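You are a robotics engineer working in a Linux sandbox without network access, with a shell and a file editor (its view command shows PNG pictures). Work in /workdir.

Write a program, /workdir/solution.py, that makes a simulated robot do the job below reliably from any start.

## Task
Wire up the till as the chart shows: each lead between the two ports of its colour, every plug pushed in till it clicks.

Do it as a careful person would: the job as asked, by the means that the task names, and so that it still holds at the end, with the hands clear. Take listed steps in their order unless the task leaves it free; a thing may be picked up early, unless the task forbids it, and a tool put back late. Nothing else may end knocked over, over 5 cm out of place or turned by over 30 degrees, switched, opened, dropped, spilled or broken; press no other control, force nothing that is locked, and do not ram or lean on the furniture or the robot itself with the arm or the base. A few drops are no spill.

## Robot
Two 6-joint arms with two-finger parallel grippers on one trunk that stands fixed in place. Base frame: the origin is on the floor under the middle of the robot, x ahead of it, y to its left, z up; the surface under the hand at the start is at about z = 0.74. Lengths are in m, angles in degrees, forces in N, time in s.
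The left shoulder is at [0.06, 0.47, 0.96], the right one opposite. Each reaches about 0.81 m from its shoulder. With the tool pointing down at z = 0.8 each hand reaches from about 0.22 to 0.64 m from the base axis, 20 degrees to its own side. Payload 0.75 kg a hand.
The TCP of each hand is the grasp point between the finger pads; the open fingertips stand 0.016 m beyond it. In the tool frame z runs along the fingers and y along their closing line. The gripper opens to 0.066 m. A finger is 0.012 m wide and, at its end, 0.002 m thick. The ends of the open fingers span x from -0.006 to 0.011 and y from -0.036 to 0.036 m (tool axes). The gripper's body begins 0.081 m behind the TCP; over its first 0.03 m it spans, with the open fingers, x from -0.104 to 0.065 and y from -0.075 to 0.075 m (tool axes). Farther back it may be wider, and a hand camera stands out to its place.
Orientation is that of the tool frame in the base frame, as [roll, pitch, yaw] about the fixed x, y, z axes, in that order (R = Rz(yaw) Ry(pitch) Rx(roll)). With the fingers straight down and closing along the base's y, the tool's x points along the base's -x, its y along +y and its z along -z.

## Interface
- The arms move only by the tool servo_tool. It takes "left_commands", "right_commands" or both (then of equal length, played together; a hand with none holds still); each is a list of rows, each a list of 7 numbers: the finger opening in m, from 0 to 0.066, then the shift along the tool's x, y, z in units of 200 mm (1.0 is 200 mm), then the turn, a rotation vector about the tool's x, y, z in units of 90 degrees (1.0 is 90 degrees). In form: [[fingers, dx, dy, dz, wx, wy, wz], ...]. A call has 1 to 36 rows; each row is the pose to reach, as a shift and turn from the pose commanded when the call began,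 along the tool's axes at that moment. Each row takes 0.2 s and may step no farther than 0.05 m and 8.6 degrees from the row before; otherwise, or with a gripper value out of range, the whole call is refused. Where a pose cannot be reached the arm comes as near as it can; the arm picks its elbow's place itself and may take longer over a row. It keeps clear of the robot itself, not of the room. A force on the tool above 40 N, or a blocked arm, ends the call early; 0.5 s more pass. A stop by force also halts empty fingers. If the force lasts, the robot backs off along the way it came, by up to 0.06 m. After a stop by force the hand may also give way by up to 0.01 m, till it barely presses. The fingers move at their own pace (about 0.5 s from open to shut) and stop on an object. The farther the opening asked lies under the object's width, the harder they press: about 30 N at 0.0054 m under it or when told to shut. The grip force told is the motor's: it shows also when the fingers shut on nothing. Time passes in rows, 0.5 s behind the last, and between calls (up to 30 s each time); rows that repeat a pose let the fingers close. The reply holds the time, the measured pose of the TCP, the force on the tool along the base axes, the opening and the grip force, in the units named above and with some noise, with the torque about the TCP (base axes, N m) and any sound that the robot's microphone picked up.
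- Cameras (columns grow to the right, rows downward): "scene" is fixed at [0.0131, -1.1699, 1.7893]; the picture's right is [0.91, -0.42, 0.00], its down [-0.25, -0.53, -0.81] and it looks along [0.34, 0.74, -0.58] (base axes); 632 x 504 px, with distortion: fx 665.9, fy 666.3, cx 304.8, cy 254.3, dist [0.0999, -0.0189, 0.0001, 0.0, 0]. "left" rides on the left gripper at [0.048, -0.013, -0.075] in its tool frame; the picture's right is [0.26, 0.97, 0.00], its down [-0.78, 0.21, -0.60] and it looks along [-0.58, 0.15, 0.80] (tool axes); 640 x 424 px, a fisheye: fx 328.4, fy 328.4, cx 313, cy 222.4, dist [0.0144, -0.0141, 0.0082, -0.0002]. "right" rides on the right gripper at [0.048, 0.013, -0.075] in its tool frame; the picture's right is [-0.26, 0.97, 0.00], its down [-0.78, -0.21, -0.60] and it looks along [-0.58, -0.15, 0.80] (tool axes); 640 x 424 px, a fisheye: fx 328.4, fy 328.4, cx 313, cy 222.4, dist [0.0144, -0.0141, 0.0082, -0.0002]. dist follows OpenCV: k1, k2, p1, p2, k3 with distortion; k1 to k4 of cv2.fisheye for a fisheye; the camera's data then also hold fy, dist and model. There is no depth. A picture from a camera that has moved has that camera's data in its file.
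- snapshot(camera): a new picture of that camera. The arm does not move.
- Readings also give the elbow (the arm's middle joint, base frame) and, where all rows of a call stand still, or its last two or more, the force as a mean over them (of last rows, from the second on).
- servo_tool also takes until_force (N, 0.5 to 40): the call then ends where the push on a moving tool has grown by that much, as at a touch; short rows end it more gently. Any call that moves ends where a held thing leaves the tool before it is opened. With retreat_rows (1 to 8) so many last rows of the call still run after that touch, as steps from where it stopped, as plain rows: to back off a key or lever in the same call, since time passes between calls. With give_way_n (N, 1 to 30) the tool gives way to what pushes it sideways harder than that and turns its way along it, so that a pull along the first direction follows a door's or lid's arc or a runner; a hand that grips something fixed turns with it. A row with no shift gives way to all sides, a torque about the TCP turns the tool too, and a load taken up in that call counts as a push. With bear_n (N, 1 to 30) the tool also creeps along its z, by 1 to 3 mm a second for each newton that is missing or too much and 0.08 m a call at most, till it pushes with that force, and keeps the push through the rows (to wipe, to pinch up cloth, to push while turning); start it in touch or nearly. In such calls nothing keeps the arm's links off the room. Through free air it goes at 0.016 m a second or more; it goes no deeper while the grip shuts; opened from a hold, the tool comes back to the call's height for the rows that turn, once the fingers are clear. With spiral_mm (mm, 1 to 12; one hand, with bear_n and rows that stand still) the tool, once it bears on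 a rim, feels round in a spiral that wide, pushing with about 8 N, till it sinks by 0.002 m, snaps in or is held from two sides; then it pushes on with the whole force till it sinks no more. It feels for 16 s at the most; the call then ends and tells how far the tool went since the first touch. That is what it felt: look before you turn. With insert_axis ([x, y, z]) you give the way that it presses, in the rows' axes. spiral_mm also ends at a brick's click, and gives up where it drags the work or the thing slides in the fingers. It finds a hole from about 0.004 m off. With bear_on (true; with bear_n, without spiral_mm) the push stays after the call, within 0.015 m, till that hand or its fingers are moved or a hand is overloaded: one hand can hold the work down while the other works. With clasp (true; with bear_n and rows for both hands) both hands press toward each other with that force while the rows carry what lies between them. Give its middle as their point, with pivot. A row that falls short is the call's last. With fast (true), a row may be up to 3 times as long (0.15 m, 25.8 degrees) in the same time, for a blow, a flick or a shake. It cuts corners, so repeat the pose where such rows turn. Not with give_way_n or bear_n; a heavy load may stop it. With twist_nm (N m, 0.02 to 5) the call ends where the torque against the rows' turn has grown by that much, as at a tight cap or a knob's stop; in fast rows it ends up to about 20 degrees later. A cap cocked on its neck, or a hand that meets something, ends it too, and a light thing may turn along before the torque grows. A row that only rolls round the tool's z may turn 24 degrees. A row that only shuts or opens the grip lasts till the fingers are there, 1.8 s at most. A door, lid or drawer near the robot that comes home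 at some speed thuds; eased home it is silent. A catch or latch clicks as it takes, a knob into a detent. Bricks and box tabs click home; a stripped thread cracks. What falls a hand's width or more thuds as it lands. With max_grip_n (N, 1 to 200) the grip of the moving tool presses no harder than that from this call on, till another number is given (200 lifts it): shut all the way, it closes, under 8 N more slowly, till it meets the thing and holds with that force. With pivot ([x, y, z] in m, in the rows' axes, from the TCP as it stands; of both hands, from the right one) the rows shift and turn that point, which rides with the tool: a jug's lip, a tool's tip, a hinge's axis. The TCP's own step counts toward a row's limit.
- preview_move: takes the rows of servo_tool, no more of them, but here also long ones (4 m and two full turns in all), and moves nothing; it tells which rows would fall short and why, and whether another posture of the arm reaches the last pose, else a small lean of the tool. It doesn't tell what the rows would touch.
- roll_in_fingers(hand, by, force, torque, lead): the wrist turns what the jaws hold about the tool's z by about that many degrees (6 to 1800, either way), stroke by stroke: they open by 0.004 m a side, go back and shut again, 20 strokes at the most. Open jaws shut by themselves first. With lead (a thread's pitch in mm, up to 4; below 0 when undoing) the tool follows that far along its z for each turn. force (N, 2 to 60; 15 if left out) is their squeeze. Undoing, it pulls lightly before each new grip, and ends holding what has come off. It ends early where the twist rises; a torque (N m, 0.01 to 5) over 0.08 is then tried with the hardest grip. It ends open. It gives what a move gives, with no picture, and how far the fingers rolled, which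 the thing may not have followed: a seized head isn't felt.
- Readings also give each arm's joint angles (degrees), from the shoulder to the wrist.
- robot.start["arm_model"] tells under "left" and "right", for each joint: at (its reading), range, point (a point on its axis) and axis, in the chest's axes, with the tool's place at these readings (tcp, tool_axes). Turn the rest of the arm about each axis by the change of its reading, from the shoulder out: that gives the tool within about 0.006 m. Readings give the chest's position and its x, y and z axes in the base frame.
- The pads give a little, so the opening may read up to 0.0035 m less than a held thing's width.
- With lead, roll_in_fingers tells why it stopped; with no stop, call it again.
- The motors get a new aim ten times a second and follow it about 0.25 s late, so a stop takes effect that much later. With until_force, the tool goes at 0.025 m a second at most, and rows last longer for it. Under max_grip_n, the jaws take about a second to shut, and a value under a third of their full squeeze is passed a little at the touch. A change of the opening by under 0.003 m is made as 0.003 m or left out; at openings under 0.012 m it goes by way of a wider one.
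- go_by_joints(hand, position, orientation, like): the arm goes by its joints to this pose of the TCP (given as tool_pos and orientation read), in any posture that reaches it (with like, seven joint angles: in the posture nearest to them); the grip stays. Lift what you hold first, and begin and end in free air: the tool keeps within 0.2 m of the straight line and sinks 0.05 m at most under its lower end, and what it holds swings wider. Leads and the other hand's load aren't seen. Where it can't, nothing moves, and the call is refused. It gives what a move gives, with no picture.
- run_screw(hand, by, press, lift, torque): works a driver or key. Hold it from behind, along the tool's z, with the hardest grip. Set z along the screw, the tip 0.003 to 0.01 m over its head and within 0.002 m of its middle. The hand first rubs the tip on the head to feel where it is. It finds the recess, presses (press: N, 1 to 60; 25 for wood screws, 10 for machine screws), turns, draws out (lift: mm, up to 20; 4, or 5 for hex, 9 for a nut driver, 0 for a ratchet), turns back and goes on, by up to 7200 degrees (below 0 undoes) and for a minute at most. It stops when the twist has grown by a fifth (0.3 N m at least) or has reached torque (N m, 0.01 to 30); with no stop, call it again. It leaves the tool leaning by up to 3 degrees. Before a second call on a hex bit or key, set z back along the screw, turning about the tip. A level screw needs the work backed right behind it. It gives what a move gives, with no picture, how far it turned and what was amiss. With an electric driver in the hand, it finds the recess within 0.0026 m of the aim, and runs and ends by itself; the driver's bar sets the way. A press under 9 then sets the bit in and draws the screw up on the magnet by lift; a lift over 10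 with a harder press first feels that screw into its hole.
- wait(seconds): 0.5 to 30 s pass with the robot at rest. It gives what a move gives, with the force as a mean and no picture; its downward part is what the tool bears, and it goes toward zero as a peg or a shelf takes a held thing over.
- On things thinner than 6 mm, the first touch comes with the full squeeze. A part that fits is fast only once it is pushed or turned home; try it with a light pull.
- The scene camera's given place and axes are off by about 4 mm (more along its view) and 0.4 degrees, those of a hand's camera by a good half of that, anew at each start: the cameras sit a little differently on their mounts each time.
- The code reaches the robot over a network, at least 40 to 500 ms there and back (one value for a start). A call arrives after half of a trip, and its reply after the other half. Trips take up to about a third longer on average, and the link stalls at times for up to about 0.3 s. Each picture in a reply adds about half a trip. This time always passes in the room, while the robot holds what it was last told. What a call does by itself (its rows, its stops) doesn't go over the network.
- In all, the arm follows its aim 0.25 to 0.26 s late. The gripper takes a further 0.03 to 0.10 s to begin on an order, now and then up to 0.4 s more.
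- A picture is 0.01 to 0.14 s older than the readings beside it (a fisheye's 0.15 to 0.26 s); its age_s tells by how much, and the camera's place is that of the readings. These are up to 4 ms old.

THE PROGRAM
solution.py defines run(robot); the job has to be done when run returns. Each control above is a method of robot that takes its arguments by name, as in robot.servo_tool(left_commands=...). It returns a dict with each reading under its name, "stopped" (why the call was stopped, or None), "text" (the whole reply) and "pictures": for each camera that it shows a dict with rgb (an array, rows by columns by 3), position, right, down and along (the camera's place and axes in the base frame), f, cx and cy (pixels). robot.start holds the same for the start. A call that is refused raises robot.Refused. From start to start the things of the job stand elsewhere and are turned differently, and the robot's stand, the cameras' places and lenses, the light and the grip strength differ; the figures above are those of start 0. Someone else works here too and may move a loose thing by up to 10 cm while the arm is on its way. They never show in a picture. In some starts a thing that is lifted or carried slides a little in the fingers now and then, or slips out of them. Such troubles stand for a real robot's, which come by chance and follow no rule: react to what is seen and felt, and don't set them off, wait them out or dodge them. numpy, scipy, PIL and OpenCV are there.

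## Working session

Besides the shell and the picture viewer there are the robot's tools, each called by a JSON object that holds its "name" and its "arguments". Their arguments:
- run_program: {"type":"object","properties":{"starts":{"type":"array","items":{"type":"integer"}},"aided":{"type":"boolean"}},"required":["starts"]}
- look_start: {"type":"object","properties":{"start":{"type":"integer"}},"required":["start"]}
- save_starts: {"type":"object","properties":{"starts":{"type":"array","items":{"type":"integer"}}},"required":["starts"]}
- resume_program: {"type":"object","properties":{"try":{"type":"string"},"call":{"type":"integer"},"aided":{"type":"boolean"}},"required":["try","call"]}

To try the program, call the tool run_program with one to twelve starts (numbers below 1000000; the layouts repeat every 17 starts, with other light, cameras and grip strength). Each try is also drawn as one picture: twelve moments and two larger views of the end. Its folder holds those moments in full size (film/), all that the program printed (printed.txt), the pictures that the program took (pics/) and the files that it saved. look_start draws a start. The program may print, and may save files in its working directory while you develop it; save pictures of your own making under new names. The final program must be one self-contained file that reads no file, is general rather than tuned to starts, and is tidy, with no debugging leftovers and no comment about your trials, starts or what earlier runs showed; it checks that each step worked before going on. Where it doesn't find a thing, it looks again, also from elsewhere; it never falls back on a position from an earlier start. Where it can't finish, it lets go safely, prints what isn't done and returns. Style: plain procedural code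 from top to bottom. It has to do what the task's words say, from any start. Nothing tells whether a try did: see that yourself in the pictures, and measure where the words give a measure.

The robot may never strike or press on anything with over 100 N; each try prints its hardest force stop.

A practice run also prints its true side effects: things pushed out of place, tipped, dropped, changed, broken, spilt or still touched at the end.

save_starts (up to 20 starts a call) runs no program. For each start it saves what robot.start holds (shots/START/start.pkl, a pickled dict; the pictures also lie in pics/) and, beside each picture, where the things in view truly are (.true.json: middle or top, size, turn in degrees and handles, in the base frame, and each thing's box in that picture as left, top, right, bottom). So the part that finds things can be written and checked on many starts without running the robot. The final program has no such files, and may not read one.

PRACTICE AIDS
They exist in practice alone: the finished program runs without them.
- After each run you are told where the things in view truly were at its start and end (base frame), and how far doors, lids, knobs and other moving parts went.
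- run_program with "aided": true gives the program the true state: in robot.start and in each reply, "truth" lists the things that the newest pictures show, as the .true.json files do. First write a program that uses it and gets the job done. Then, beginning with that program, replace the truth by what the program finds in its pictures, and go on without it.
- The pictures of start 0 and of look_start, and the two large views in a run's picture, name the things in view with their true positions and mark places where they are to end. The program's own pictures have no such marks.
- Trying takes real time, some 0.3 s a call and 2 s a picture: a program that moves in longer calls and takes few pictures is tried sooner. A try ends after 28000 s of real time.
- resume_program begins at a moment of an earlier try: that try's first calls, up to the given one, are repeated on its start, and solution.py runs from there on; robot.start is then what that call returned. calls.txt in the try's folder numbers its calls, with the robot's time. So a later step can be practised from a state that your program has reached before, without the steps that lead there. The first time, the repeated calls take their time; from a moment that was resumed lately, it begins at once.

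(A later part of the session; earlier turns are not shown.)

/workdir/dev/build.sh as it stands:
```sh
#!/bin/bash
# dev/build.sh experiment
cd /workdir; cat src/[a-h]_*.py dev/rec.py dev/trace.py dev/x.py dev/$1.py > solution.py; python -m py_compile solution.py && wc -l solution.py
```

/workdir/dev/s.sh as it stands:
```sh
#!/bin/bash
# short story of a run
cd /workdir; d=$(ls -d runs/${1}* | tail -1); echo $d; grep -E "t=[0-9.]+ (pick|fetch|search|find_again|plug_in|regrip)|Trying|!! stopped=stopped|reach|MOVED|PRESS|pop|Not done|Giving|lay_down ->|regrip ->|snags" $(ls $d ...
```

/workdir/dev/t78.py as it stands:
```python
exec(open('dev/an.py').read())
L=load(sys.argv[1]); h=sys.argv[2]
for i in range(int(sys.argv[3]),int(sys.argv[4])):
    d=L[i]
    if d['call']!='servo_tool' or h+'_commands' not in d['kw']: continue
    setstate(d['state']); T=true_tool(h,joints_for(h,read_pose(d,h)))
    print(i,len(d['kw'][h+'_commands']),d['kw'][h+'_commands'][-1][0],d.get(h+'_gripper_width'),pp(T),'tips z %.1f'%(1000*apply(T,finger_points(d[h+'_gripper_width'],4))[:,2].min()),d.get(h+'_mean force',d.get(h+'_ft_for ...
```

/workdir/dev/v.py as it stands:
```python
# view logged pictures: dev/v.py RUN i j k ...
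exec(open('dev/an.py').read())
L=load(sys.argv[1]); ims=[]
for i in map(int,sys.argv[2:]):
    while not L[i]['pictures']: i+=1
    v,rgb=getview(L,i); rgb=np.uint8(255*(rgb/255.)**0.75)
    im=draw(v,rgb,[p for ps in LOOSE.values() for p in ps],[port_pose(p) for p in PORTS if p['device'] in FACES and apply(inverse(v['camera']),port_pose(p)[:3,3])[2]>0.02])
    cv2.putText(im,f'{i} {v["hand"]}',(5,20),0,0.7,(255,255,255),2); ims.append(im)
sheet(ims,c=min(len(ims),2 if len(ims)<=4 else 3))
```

View /workdir/out/a.png

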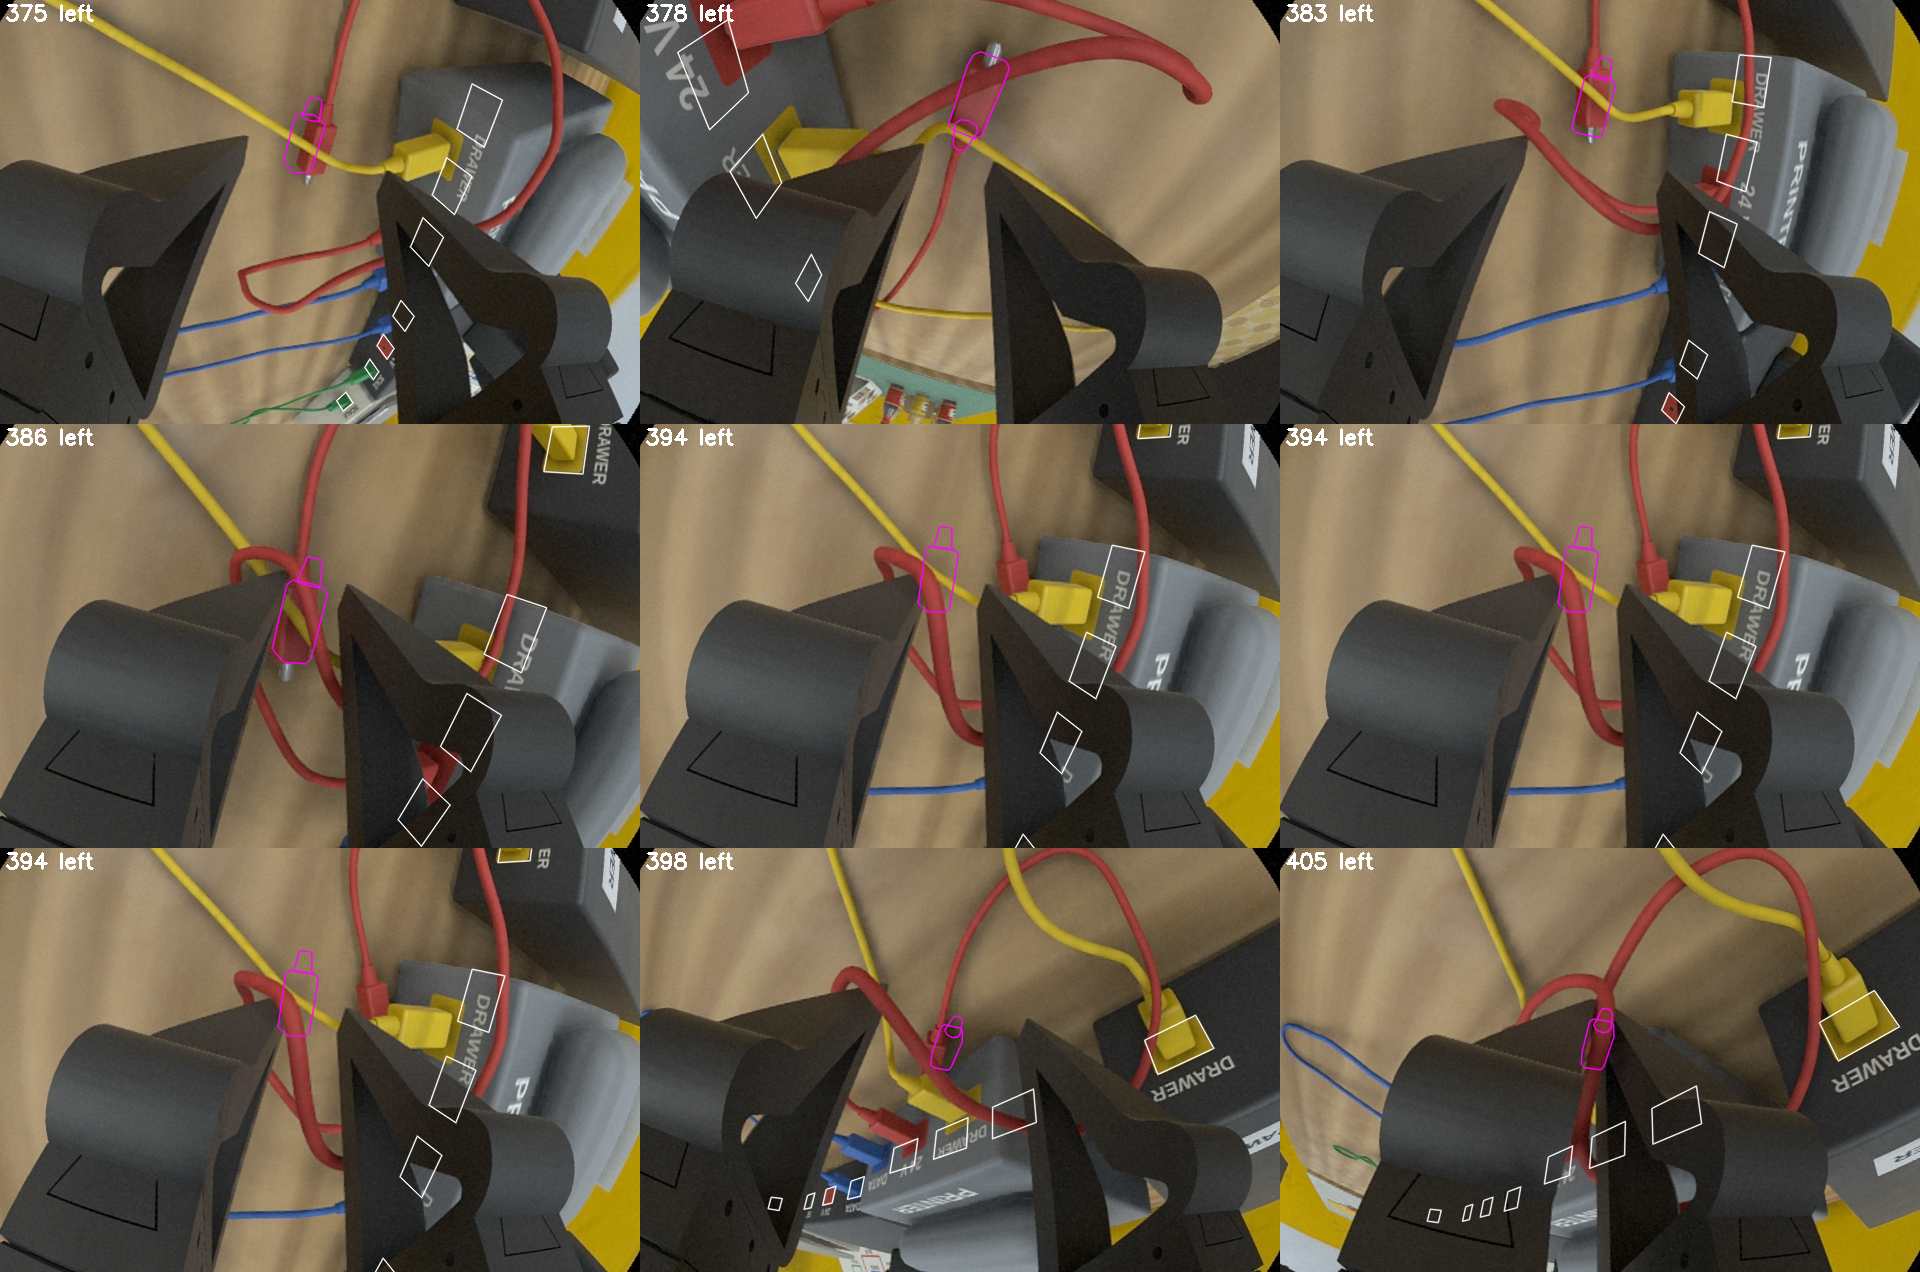

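```bash
cd /workdir; dev/build.sh q
```

```text
2026 solution.py
```

{"name": "run_program", "arguments": {"starts": [34,33], "aided": true}}

```text
start 34: the program ran to its end; ended at 1141 s after 502 calls; force stops 1, the hardest at 40 N; side effects: none; picture: runs/080_start34/film.png
truly, at the start (base frame, m): yellow lead middle [0.451, 0.235, 0.743]; yellow plug middle [0.405, 0.1, 0.746], turned 164.0 degrees; yellow plug middle [0.451, 0.087, 0.746], turned 164.0 degrees; red lead middle [0.376, 0.342, 0.743]; red plug middle [0.338, 0.202, 0.746], turned 174.0 degrees; red plug middle [0.386, 0.197, 0.746], turned 174.0 degrees; blue lead middle [0.28, -0.233, 0.743]; blue plug middle [0.259, -0.089, 0.746], turned -1.0 degrees; blue plug middle [0.307, -0.09, 0.746], turned -1.0 degrees; green lead middle [0.364, -0.125, 0.743]; green plug middle [0.276, -0.01, 0.746], turned 26.0 degrees; green plug middle [0.319, 0.011, 0.746], turned 26.0 degrees; receipt printer middle [0.582, 0.152, 0.807], turned -90.0 degrees; till computer middle [0.619, -0.083, 0.868], turned -90.0 degrees; counter scale middle [0.572, -0.368, 0.788], turned -115.0 degrees; cash drawer middle [0.638, 0.382, 0.785], turned -91.0 degrees
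truly, at the end (base frame, m): yellow lead middle [0.392, 0.106, 0.762]; yellow plug middle [0.43, 0.081, 0.785], turned -35.0 degrees; yellow plug middle [0.48, 0.299, 0.785], turned -88.0 degrees; red lead middle [0.373, -0.042, 0.76]; red plug middle [0.471, 0.052, 0.784], turned -34.0 degrees; red plug middle [0.505, -0.107, 0.785], turned -85.0 degrees; blue lead middle [0.376, -0.047, 0.758]; blue plug middle [0.509, 0.024, 0.784], turned -45.0 degrees; blue plug middle [0.499, -0.038, 0.784], turned -83.0 degrees; green lead middle [0.382, -0.246, 0.758]; green plug middle [0.51, -0.178, 0.784], turned -81.0 degrees; green plug middle [0.49, -0.267, 0.785], turned -119.0 degrees; counter scale middle [0.572, -0.368, 0.788], turned -115.0 degrees; cash drawer middle [0.638, 0.382, 0.785], turned -91.0 degrees
[1, 1, 1, 1, 1, 1, 1, 1] retries 6 presses 9 False

start 33: the program ran to its end; ended at 2013 s after 900 calls; force stops 0; side effects: none; picture: runs/080_start33/film.png
truly, at the start (base frame, m): yellow lead middle [0.497, 0.332, 0.743]; yellow plug middle [0.452, 0.193, 0.746], turned 171.0 degrees; yellow plug middle [0.499, 0.185, 0.746], turned 171.0 degrees; red lead middle [0.375, 0.198, 0.743]; red plug middle [0.309, 0.068, 0.746], turned 163.0 degrees; red plug middle [0.355, 0.054, 0.746], turned 163.0 degrees; blue lead middle [0.286, -0.167, 0.743]; blue plug middle [0.32, -0.027, 0.746], turned -23.0 degrees; blue plug middle [0.364, -0.046, 0.746], turned -23.0 degrees; green lead middle [0.457, -0.207, 0.743]; green plug middle [0.425, -0.065, 0.746], turned 3.0 degrees; green plug middle [0.473, -0.063, 0.746], turned 3.0 degrees; cash drawer middle [0.653, 0.378, 0.785], turned -86.0 degrees; receipt printer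 middle [0.632, 0.141, 0.807], turned -87.0 degrees; till computer middle [0.61, -0.089, 0.868], turned -92.0 degrees; counter scale middle [0.618, -0.345, 0.788], turned -91.0 degrees
truly, at the end (base frame, m): yellow lead middle [0.46, 0.324, 0.752]; yellow plug middle [0.505, 0.267, 0.785], turned -84.0 degrees; yellow plug middle [0.468, 0.202, 0.785], turned -92.0 degrees; red lead middle [0.38, 0.034, 0.766]; red plug middle [0.494, -0.086, 0.785], turned -91.0 degrees; red plug middle [0.463, 0.153, 0.785], turned -94.0 degrees; blue lead middle [0.341, 0.029, 0.758]; blue plug middle [0.458, 0.103, 0.784], turned -95.0 degrees; blue plug middle [0.496, -0.015, 0.784], turned -92.0 degrees; green lead middle [0.289, -0.183, 0.696]; green plug middle [0.491, -0.156, 0.785], turned 90.0 degrees; till computer middle [0.61, -0.089, 0.868], turned -92.0 degrees; counter scale middle [0.618, -0.345, 0.788], turned -91.0 degrees; cash drawer middle [0.648, 0.371, 0.785], turned -83.0 degrees
[1, 1, 1, 1, 1, 1, 1, 0] retries 14 presses 11 True
```

```bash
cd /workdir; dev/s.sh 080_start34 0 999 170; dev/s.sh 080_start33 0 999 170 | head -110
```

```text
runs/080_start34
[26] find_snags -> {'yellow': [(array([0.4955, 0.2885, 0.742 ]), np.float64(0.17322015084379022))]}
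[26] pick yellow [454.8 84.7 748.1] [1.7 -1.3 -108. ] left t15 l20 a-4 s8 -> cash drawer 1.6
[36] regrip [-0.5 1. 19.9] tilt 12.5 side False firm True w 0.016 at [397. 140.6 747. ] [0. 0. -106.6] left t25 l0 a-4 s4 -> cash drawer 0.0
[49] regrip -> [-9. 1.2 19.3] tilt 26.2 side False firm True w 0.016
[49] plug_in left cash drawer yellow room 8
[71] PRESS cash drawer yellow left 6.7(0) 9.7(0) 13.4(0) [13.4 1.4 0.5] [-5. 4. 0.] 5 => True
[77] pick yellow [410.7 98. 746.8] [0.1 6.6 -105.9] left t25 l10 a-4 s14 -> printer 0.7
  X the yellow plug is not where it was.
[79] pick yellow [416.4 146.6 747.1] [1.5 1.5 -107.2] left t15 l0 a-4 s14 -> printer 1.0
[90] plug_in left printer yellow room 27
[111] PRESS printer yellow left 6.6(-0) 9.7(-1) 12.7(-1) 15.6(-0) [15.6 1.6 -0.3] [-1. 6. -1.] 10 => True
[117] pick green [279.3 -12.4 744.6] [2. -3.4 115.8] right t25 l0 a-4 s14 -> till 0.0
[129] plug_in right till green room 24
[147] PRESS till green right 3.2(-0) 5.6(-0) 7.3(-1) [7.3 -0.1 -0.7] [-3. -10. 0.] 8 => True
[153] pick green [322.8 8.6 747.3] [-0.2 1.6 115. ] right t25 l0 a-4 s14 -> scale 0.0
  X the green plug is not where it was.
[155] pick green [325.6 -16.5 745.2] [3.5 -1.9 96.9] right t20 l-20 a3 s8 -> scale 2.4
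[166] plug_in right scale green room 28
[185] PRESS scale green right 2.8(-0) 4.3(-0) 7.1(-1) [7.1 0.2 -0.7] [-0. -11. -1.] 7 => True
[191] pick red [344.4 198. 747.1] [0.7 1.3 -97. ] left t25 l0 a-4 s14 -> printer 1.0
[203] plug_in left printer red room 26
[221] PRESS printer red left 4.4(0) 8.5(0) [8.5 1.7 0.2] [-5. 7. -1.] 7 => True
[227] pick blue [310.8 -93.2 745.6] [-1.8 -2.2 89.8] right t35 l0 a-4 s8 -> till 0.7
[240] plug_in right till blue room 9
[270] PRESS till blue right 3.2(-0) 5.0(-3) 5.3(-3) 5.9(-3) 6.3(-3) 6.5(-3) 7.2(-3) 8.0(-3) 8.3(-2) 8.9(-2) 11.1(-1) 13.5(-0) 15.3(-1) [15.3 -0.6 -0.6] [3. -8. 4.] 17 => 
[276] pick blue [261.9 -91.2 745.8] [-1.1 -0.5 87.9] left t-20 l10 a-4 s14 -> printer 3.1
  X the blue plug is not where it was.
[279] pick blue [229.5 -65.3 744.3] [-1.1 0.8 122.4] right t25 l10 a-4 s14 -> None 5.0
[297] lay_down -> ['red [391.1 193.1 747.3] [-0.5 1. -95.1]', 'blue [350.7 81.8 745.9] [-1.6 -1.1 62.4]']
[297] pick blue [350.7 81.8 745.9] [-1.6 -1.1 62.4] left t25 l0 a-4 s14 -> printer 0.0
[309] plug_in left printer blue room 22
[334] PRESS printer blue left 3.9(-0) 6.4(-0) 8.2(-1) 10.2(-0) 12.3(-1) 13.6(-0) 15.5(-1) 16.8(-1) 18.3(-1) [18.3 -1.9 -1.2] [3. 5. 1.] 14 => False
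[339] plug_in left printer blue room 23
[342] MOVED printer blue [497. 100.6 785.6] [0. 0. -1.7] -> [504.4 102.7 785.6] [-0.1 -0.1 -1.2]
[366] PRESS printer blue left 4.1(-1) 7.4(-2) 9.8(-2) 13.0(-2) 15.8(-1) 18.5(-0) 21.7(1) 25.4(2) 29.1(2) [29.1 0.2 2. ] [-7. 12. -4.] 8 => True
[372] pick red [391.1 193.1 747.3] [-0.5 1. -95.1] left t15 l0 a9 s14 -> None 4.9
  X the fingers did not shut on the red lead alone.
[390] pick red [439.8 186.3 746.4] [-1.9 -0.4 -58.1] left t35 l0 a-22 s14 -> None 5.8
 [404] !! stopped=stopped in row 5 (left hand): the force on the tool passed its limit at 40 N (the readings are from after the stop); the commanded pose is now the measu
  X the left arm was held up.
[408] pick red [409.9 -91.8 749.5] [0.5 8.3 -68. ] right t25 l0 a3 s14 -> till 0.5
[419] regrip [1.5 -0.8 16.2] tilt 7.9 side False firm True w 0.012 at [409.8 -92.4 747. ] [0. 0. -68.3] right t25 l0 a-4 s4 -> till 0.0
[434] regrip -> [-2.8 -1. 14.3] tilt 29.8 side False firm True w 0.012
[434] plug_in right till red room 20
  X the red port of the till is not where it was.
[444] lay_down -> ['red [398.4 -122.4 747.4] [-0.6 2.7 -60.9]']
[444] find_again till[523.1 -88.5 785.9] [0. 0. 1.]
[446] MOVED till red [523.1 -88.5 785.9] [0. 0. 1.] -> [522.7 -110. 785.9] [-0. -0. 5.2]
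[446] pick red [398.4 -122.4 747.4] [-0.6 2.7 -60.9] right t25 l0 a-4 s14 -> till 0.0
[458] plug_in right till red room 22
[477] PRESS till red right 4.9(-0) 7.1(0) 9.8(-0) [9.8 0.2 -0.2] [-6. -8. 2.] 5 => True
runs/080_start33
[26] find_snags -> {'yellow': [(array([0.5069, 0.3476, 0.742 ]), np.float64(0.12230356771603841))]}
[26] pick green [475.9 -59.9 745.6] [0.2 -1.5 94.1] right t20 l-20 a-4 s8 -> scale 1.5
[37] regrip [0.6 -0.5 25.4] tilt 24.5 side False firm True w 0.0208 at [418.2 -7.2 747. ] [0. -0. 94.9] right t25 l0 a-4 s4 -> scale 0.0
  X the right fingers do not get down to the table.
[46] pick yellow [500.4 190.9 746.5] [-0.1 -2.1 -100.5] left t-20 l10 a-4 s14 -> cash drawer 3.3
[58] regrip [1.1 -0.6 19. ] tilt 14.0 side False firm True w 0.016 at [404.2 265.8 747. ] [0. 0. -97.1] left t25 l0 a-4 s4 -> cash drawer 0.0
  X the fingers did not shut on the yellow lead alone.
[72] pick yellow [451.9 197.7 744. ] [3.8 0. -98.5] left t15 l0 a-4 s14 -> cash drawer 0.2
[84] plug_in left cash drawer yellow room 21
[104] PRESS cash drawer yellow left 6.4(1) 9.0(0) 11.9(0) 14.4(1) [14.4 0.4 0.7] [-3. 5. -4.] 10 => True
[110] search yellow
[112] pick green [426.4 -62.6 746.5] [1.4 -0.1 93.9] right t15 l0 a-4 s14 -> scale 0.2
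[123] plug_in right scale green room 14
[128] regrip [8.5 0.5 10.6] tilt 18.4 side False firm True w 0.0198 at [473.5 -284.5 747. ] [0. 0. 0.2] right t25 l0 a-4 s4 -> scale 0.0
[140] regrip -> [-2.7 0.4 14.1] tilt 23.8 side False firm True w 0.0198
[140] plug_in right scale green room 13
[159] PRESS scale green right 4.0(-1) 7.6(-0) 9.4(-0) [9.4 0.1 -0.3] [0. -4. 0.] 9 => True
[165] pick green [412.6 -10.4 746.2] [-0.7 7.7 108.9] right t25 l0 a-4 s14 -> till 0.0
  X the green plug is not where it was.
[167] pick red [356.3 55.3 747.4] [0.5 -0.8 -105.6] left t25 l0 a-4 s14 -> printer 0.0
[180] plug_in left printer red room 21
[200] PRESS printer red left 5.0(-0) 8.0(-0) 10.1(-0) [10.1 0. -0. ] [4. 3. -2.] 17 => True
[206] pick red [310.6 70.8 746.9] [1.7 4. -109.2] right t-20 l-10 a-4 s14 -> till 3.4
[217] regrip [-3.7 0.8 9.8] tilt -22.1 side False firm True w 0.0122 at [296.1 25. 747. ] [0. 0. -30.5] right t20 l0 a-4 s4 -> till 0.0
  X the fingers did not shut on the red lead alone.
[234] pick red [318.2 16.9 746.8] [3.2 -0.7 -49.6] right t15 l0 a-4 s14 -> till 0.5
[245] plug_in right till red room 14
[265] PRESS till red right 4.5(-0) 6.7(-1) 8.2(-1) 10.0(-2) [10. -0.1 -1.7] [-6. -11. 1.] 5 => True
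[271] pick green SIDE [495.9 -253.8 757.8] [106.5 17.7 73.9] right t-10 l-30 a3 s8 -> None 7.0
  X the green plug is not where it was.
[277] pick blue [366.2 -42.9 747.4] [-1.3 -1.1 69.1] right t30 l0 a-4 s14 -> till 0.4
[287] plug_in right till blue room 6
[308] PRESS till blue right 0.8(-2) 0.8(-3) 1.0(-3) 1.4(-3) 2.2(-3) [2.2 -1.4 -2.9] [-0. -14. 4.] 9 => False
[311] plug_in right till blue room 8
[330] PRESS till blue right 4.3(-1) 6.4(-1) 9.9(-1) [9.9 -0.6 -1. ] [-15. -27. -2.] 12 => True
[336] pick green [501.3 -265.1 749.2] [-2. 4.4 85.9] right t-10 l-30 a9 s8 -> None 8.0
  X the green plug is not where it was.
[338] pick blue [320.6 -22.5 745.3] [11. -1.3 68.9] left t15 l-10 a-4 s14 -> printer 1.2
  X the blue plug is not where it was.
[341] pick blue [311.6 39.9 746.3] [-0. -0.3 75. ] left t20 l0 a-4 s14 -> printer 0.1
[352] plug_in left printer blue room 11
[380] PRESS printer blue left 3.2(1) 4.7(0) 5.7(-0) 6.1(-1) 7.0(-2) 8.9(-1) 10.0(-1) 11.1(-2) 11.5(-2) 12.6(-2) 13.8(-2) 15.0(-1) 17.5(-1) [17.5 0.5 -1.3] [-2. 9. -0.] 12
[385] plug_in left printer blue room 11
  X the blue port of the printer is not where it was.
[398] lay_down -> ['yellow [381.5 282.5 750.2] [0.1 -6. -131.4]', 'blue [355.2 150.5 746.8] [0.1 0.2 48.3]']
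[398] find_again printer[545.2 90.9 785.7] [0. 0. 2.1]
[400] MOVED printer blue [545.2 90.9 785.7] [0. 0. 2.1] -> [523.3 103.4 785.2] [-0. -0.1 -4.6]
[400] pick yellow [381.5 282.5 750.2] [0.1 -6. -131.4] left t25 l0 a-4 s14 -> printer 0.0
[411] plug_in left printer yellow room 13
[433] PRESS printer yellow left 3.8(-0) 9.0(0) 13.5(1) 18.2(3) 22.5(3) [22.5 0.3 3.4] [1. 7. -4.] 13 => False
[438] plug_in left printer yellow room 12
  X the yellow port of the printer is not where it was.
[451] lay_down -> ['blue [355.2 150.5 746.8] [0.1 0.2 48.3]']
[451] find_again printer[531.3 202.9 785.6] [0. 0. -5.]
[453] MOVED printer yellow [531.3 202.9 785.6] [0. 0. -5.] -> [478.6 205.3 785.4] [-0. -0.1 -4.7]
[453] search yellow
[455] pick yellow [350.3 267.2 748.5] [6. -1.4 -16.6] left t15 l0 a-4 s14 -> printer 0.6
[465] plug_in left printer yellow room 21
[486] PRESS printer yellow left 6.0(0) 8.7(-1) 10.9(-1) 14.1(-1) 16.8(-0) [16.8 1. -0.3] [-4. 5. -5.] 9 => True
[492] pick blue [355.6 149.7 745.7] [-3. -0.8 50.4] left t25 l0 a-4 s14 -> printer 0.0
[504] plug_in left printer blue room 27
[528] PRESS printer blue left 4.8(-1) 7.5(-1) 9.6(-1) 11.9(-1) 14.6(-1) 17.6(-0) 20.4(-0) 23.0(1) [23. -0.2 0.8] [-1. 6. -4.] 11 => True
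[534] search green
[547] pick green [507.2 -253.6 745.3] [9.4 -1.2 104.1] right t-20 l-30 a3 s8 -> None 8.6
[566] lay_down -> ['green SIDE [474.6 147.7 749.6] [78.3 0. 50.7]']
[566] fetch green
  X the green lead cannot be taken.
[569] search green
[613] fetch green
  X the green lead had to be moved first.
[629] search green
[673] fetch green
  X the green cord is not where it was.
[678] search green
[721] fetch green
  X the green cord is not where it was.
[726] search green
[769] fetch green
 [781] !! stopped=None heard=pop []
  X the green lead had to be moved first.
[803] pick green SIDE [410.6 -326.4 752.6] [102.6 0.5 -19.1] right t0 l0 a-4 s14 -> None 4.0
[820] lay_down -> ['green [413.6 -300. 746.9] [-0.1 -0.6 -5. ]']
[820] pick green [413.6 -300. 746.9] [-0.1 -0.6 -5. ] right t25 l0 a-4 s14 -> till 0.0
[830] plug_in right till green room 24
[848] PRESS till green right 5.2(0) 8.0(0) 10.7(0) [10.7 -0.2 0. ] [-6. -10. -1.] 5 => True
[854] search green
[897] fetch green
```

View /workdir/runs/080_start34/film.png

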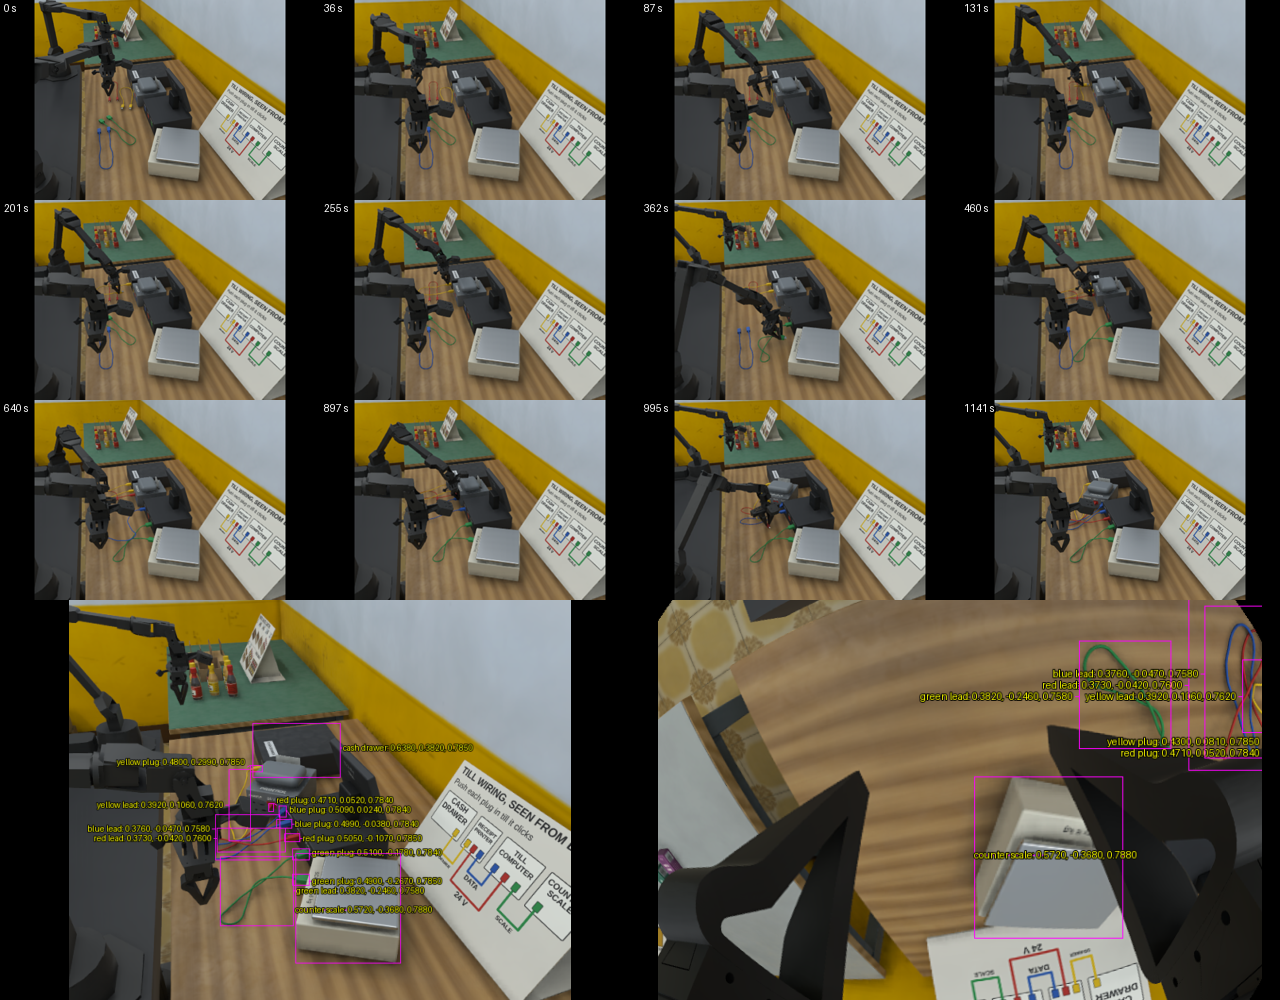

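```bash
cd /workdir; python dev/t78.py 080_start33 right 26 46 | cut -c1-200; python dev/t78.py 080_start33 left 46 72 | cut -c1-200; python dev/t78.py 080_start33 right 212 234 | cut -c1-200; python dev/v.py 080_start33 31 37 47 52 58 71 217 228 234
```

```text
28 22 0.045 0.0451 [450.  -92.6 817.4] [-159.4   17.9  -79.3] tips z 792.5 [-7.11, -6.79, 2.88] 
30 5 0.029 0.0291 [463.1 -76.1 782.2] [-158.3   23.3  -77.5] tips z 759.8 [-7.69, -6.0, 4.11] 
32 6 0.029 0.0291 [468.2 -67.9 766.3] [-157.9   23.5  -77.4] tips z 743.9 [-7.1, -6.42, 5.08] 
33 3 0.029 0.0291 [468.9 -65.5 762.2] [-157.9   23.5  -77.3] tips z 739.8 [-7.02, -7.17, 5.1] 
34 5 0.0 0.0208 [470.7 -64.1 764.6] [-157.5   23.5  -77.2] tips z 743.5 [-6.32, -6.59, 4.98] 
36 5 0.0 0.0208 [470.3 -63.1 820.3] [-157.4   23.7  -76.8] tips z 799.2 [1.13, 1.3, -6.81] 
38 8 0.0 0.0202 [419.3 -18.9 812.6] [179.6  24.3 -86.3] tips z 794.7 [-10.2, -10.71, 1.97] 
39 6 0.0 0.0202 [417.5 -18.7 773.9] [179.4  24.  -86.6] tips z 755.9 [1.48, 0.51, 3.92] 
40 3 0.0 0.0202 [418.8 -15.1 772.7] [179.5  24.9 -85.8] tips z 754.7 [-9.34, -8.43, 4.77] 
41 3 0.0 0.0202 [418.9 -16.1 771.7] [179.5  24.8 -85.9] tips z 753.7 [6.35, 6.82, -1.28] 
42 2 0.0 0.0202 [418.6 -15.2 772.9] [179.3  25.1 -85.9] tips z 754.9 [0.0, 0.0, -4.1] 
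43 5 0.025 0.025 [418.7 -15.1 773.2] [179.3  25.1 -85.9] tips z 755.2 [-1.13, -1.17, 0.13] 
44 5 0.025 0.0253 [421.3  -8.4 772. ] [-179.5   25.8  -84.4] tips z 754.0 [-8.92, -11.12, 9.72] 
45 2 0.025 0.0253 [421.4  -8.3 771.9] [-179.5   25.9  -84.3] tips z 753.9 [-7.2, -10.4, 8.8] 
48 26 0.045 0.0451 [482.2 171.5 816.1] [170.2 -20.7  83.1] tips z 796.7 [-11.04, 11.15, 2.46] 
50 13 0.025 0.025 [473.7 215.3 827.2] [159.2  14.2  76. ] tips z 805.8 [10.79, -7.1, -4.15] 
51 5 0.025 0.025 [489.2 202.2 783.7] [159.   14.   76.1] tips z 762.2 [-9.17, 5.78, 4.07] 
53 6 0.025 0.025 [494.2 197.5 765.9] [159.5  14.2  77.2] tips z 744.5 [-8.98, 5.51, 5.14] 
54 3 0.025 0.025 [495.1 196.1 763.5] [159.3  14.1  76.7] tips z 742.1 [-9.71, 6.66, 6.27] 
55 5 0.0 0.0176 [496.6 194.7 763.9] [159.1  14.   76.8] tips z 743.7 [-9.76, 7.17, 5.84] 
57 5 0.0 0.016 [489.1 210.2 811. ] [159.9  13.7  77.9] tips z 791.2 [11.98, -3.17, -10.06] 
59 7 0.0 0.016 [408.7 266.8 816.1] [178.1  14.1  81.3] tips z 798.4 [14.66, -3.37, -8.56] 
60 6 0.0 0.016 [401.3 266.6 773.6] [-179.4   14.5   83. ] tips z 756.0 [3.36, -1.01, 4.4] 
61 3 0.0 0.016 [403.3 268.3 765.7] [180.   14.   82.6] tips z 748.3 [0.38, -1.27, 4.5] 
62 3 0.0 0.016 [403.9 268.6 765.3] [179.9  13.9  83. ] tips z 747.9 [-0.89, -1.02, 6.24] 
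63 3 0.0 0.016 [406.6 270.1 766.1] [179.4  14.   82.2] tips z 748.6 [-4.4, 0.73, -4.09] 
64 2 0.0 0.016 [406.9 268.8 766.3] [179.2  14.   82.1] tips z 748.7 [-1.3, 1.5, -5.7] 
65 5 0.021 0.0211 [408.3 268.2 766.9] [178.8  14.1  82.1] tips z 749.2 [0.8, 0.55, -4.48] 
66 5 0.021 0.0211 [406.4 268.8 760.7] [179.5  24.6  82. ] tips z 742.7 [1.47, -1.18, 3.13] 
67 3 0.021 0.0211 [406.  270.5 759.4] [-179.9   25.4   82.4] tips z 741.5 [-3.46, -1.41, 6.51] 
68 5 0.0 0.0067 [407.8 273.3 759.5] [179.9  25.5  82.8] tips z 741.6 [0.55, -0.43, 6.86] 
69 2 0.0 0.0064 [408.8 274.9 759.6] [179.9  25.7  83.2] tips z 741.7 [2.0, -2.5, 4.4] 
70 5 0.021 0.0205 [408.9 274.8 759.7] [179.9  25.7  83.2] tips z 741.8 [-2.23, 0.68, -0.28] 
71 6 0.021 0.0205 [412.5 304.6 817.5] [-179.9   26.3   83.4] tips z 799.6 [-0.86, -1.04, -7.36] 
212 6 0.027 0.0269 [312.1  66.9 763.2] [-169.1  -19.8   69.9] tips z 745.0 [-6.07, -11.9, 3.83] 
213 3 0.027 0.0269 [311.5  69.8 758.5] [-169.6  -19.9   70. ] tips z 740.4 [-4.5, -8.94, 3.67] 
214 5 0.0 0.0122 [311.5  70.2 758.8] [-169.6  -20.    70. ] tips z 742.0 [-3.47, -6.91, 3.25] 
216 5 0.0 0.0122 [312.   69.8 813.5] [-169.9  -20.2   70.3] tips z 796.6 [0.82, 0.45, -6.35] 
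218 17 0.0 0.0118 [296.1  22.8 800.5] [-179.7  -22.   148.2] tips z 784.9 [-8.79, -12.59, 1.76] 
219 6 0.0 0.0118 [295.6  23.9 762.2] [179.8 -22.2 149.2] tips z 746.6 [-7.25, -12.01, 4.0] 
220 3 0.0 0.0118 [296.7  25.9 760.2] [179.2 -22.1 149. ] tips z 744.5 [-0.93, -2.18, 3.78] 
221 3 0.0 0.0118 [296.1  25.2 758.4] [179.7 -22.1 148.2] tips z 742.7 [-4.6, -7.84, 2.68] 
222 2 0.0 0.0118 [296.2  26.3 758.1] [179.5 -22.2 148.1] tips z 742.5 [-3.0, -5.4, 2.7] 
223 5 0.017 0.017 [296.2  26.2 758. ] [179.5 -22.2 148.1] tips z 742.3 [0.64, 1.13, 0.15] 
224 11 0.017 0.017 [291.1  30.3 761.5] [179.9  19.8 148.5] tips z 743.7 [-2.92, -8.89, 4.33] 
225 3 0.017 0.017 [291.8  28.7 758.2] [-179.9   20.2  148.5] tips z 740.4 [-0.92, -1.65, 4.5] 
226 5 0.0 0.0093 [291.9  28.8 758. ] [-179.8   20.2  148.8] tips z 740.2 [-3.53, -9.08, 5.88] 
228 5 0.0 0.0093 [292.5  28.8 814.9] [179.9  20.3 148.8] tips z 797.1 [-0.08, -0.19, -6.04] 
230 7 0.0 0.0093 [290.9  28.  759.8] [-179.    20.2  149.2] tips z 742.0 [-5.16, -15.59, 4.1] 
231 2 0.0 0.0093 [291.1  27.8 758.7] [-179.2   20.2  148.7] tips z 740.9 [-5.4, -15.4, 3.6] 
232 5 0.0173 0.0173 [291.3  29.2 758.6] [-179.5   20.1  148.6] tips z 740.7 [-2.47, -7.15, 3.25] 
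233 6 0.0173 0.0173 [273.2  42.1 821. ] [179.6  20.  148.2] tips z 803.2 [0.2, 0.49, -6.04] 
```

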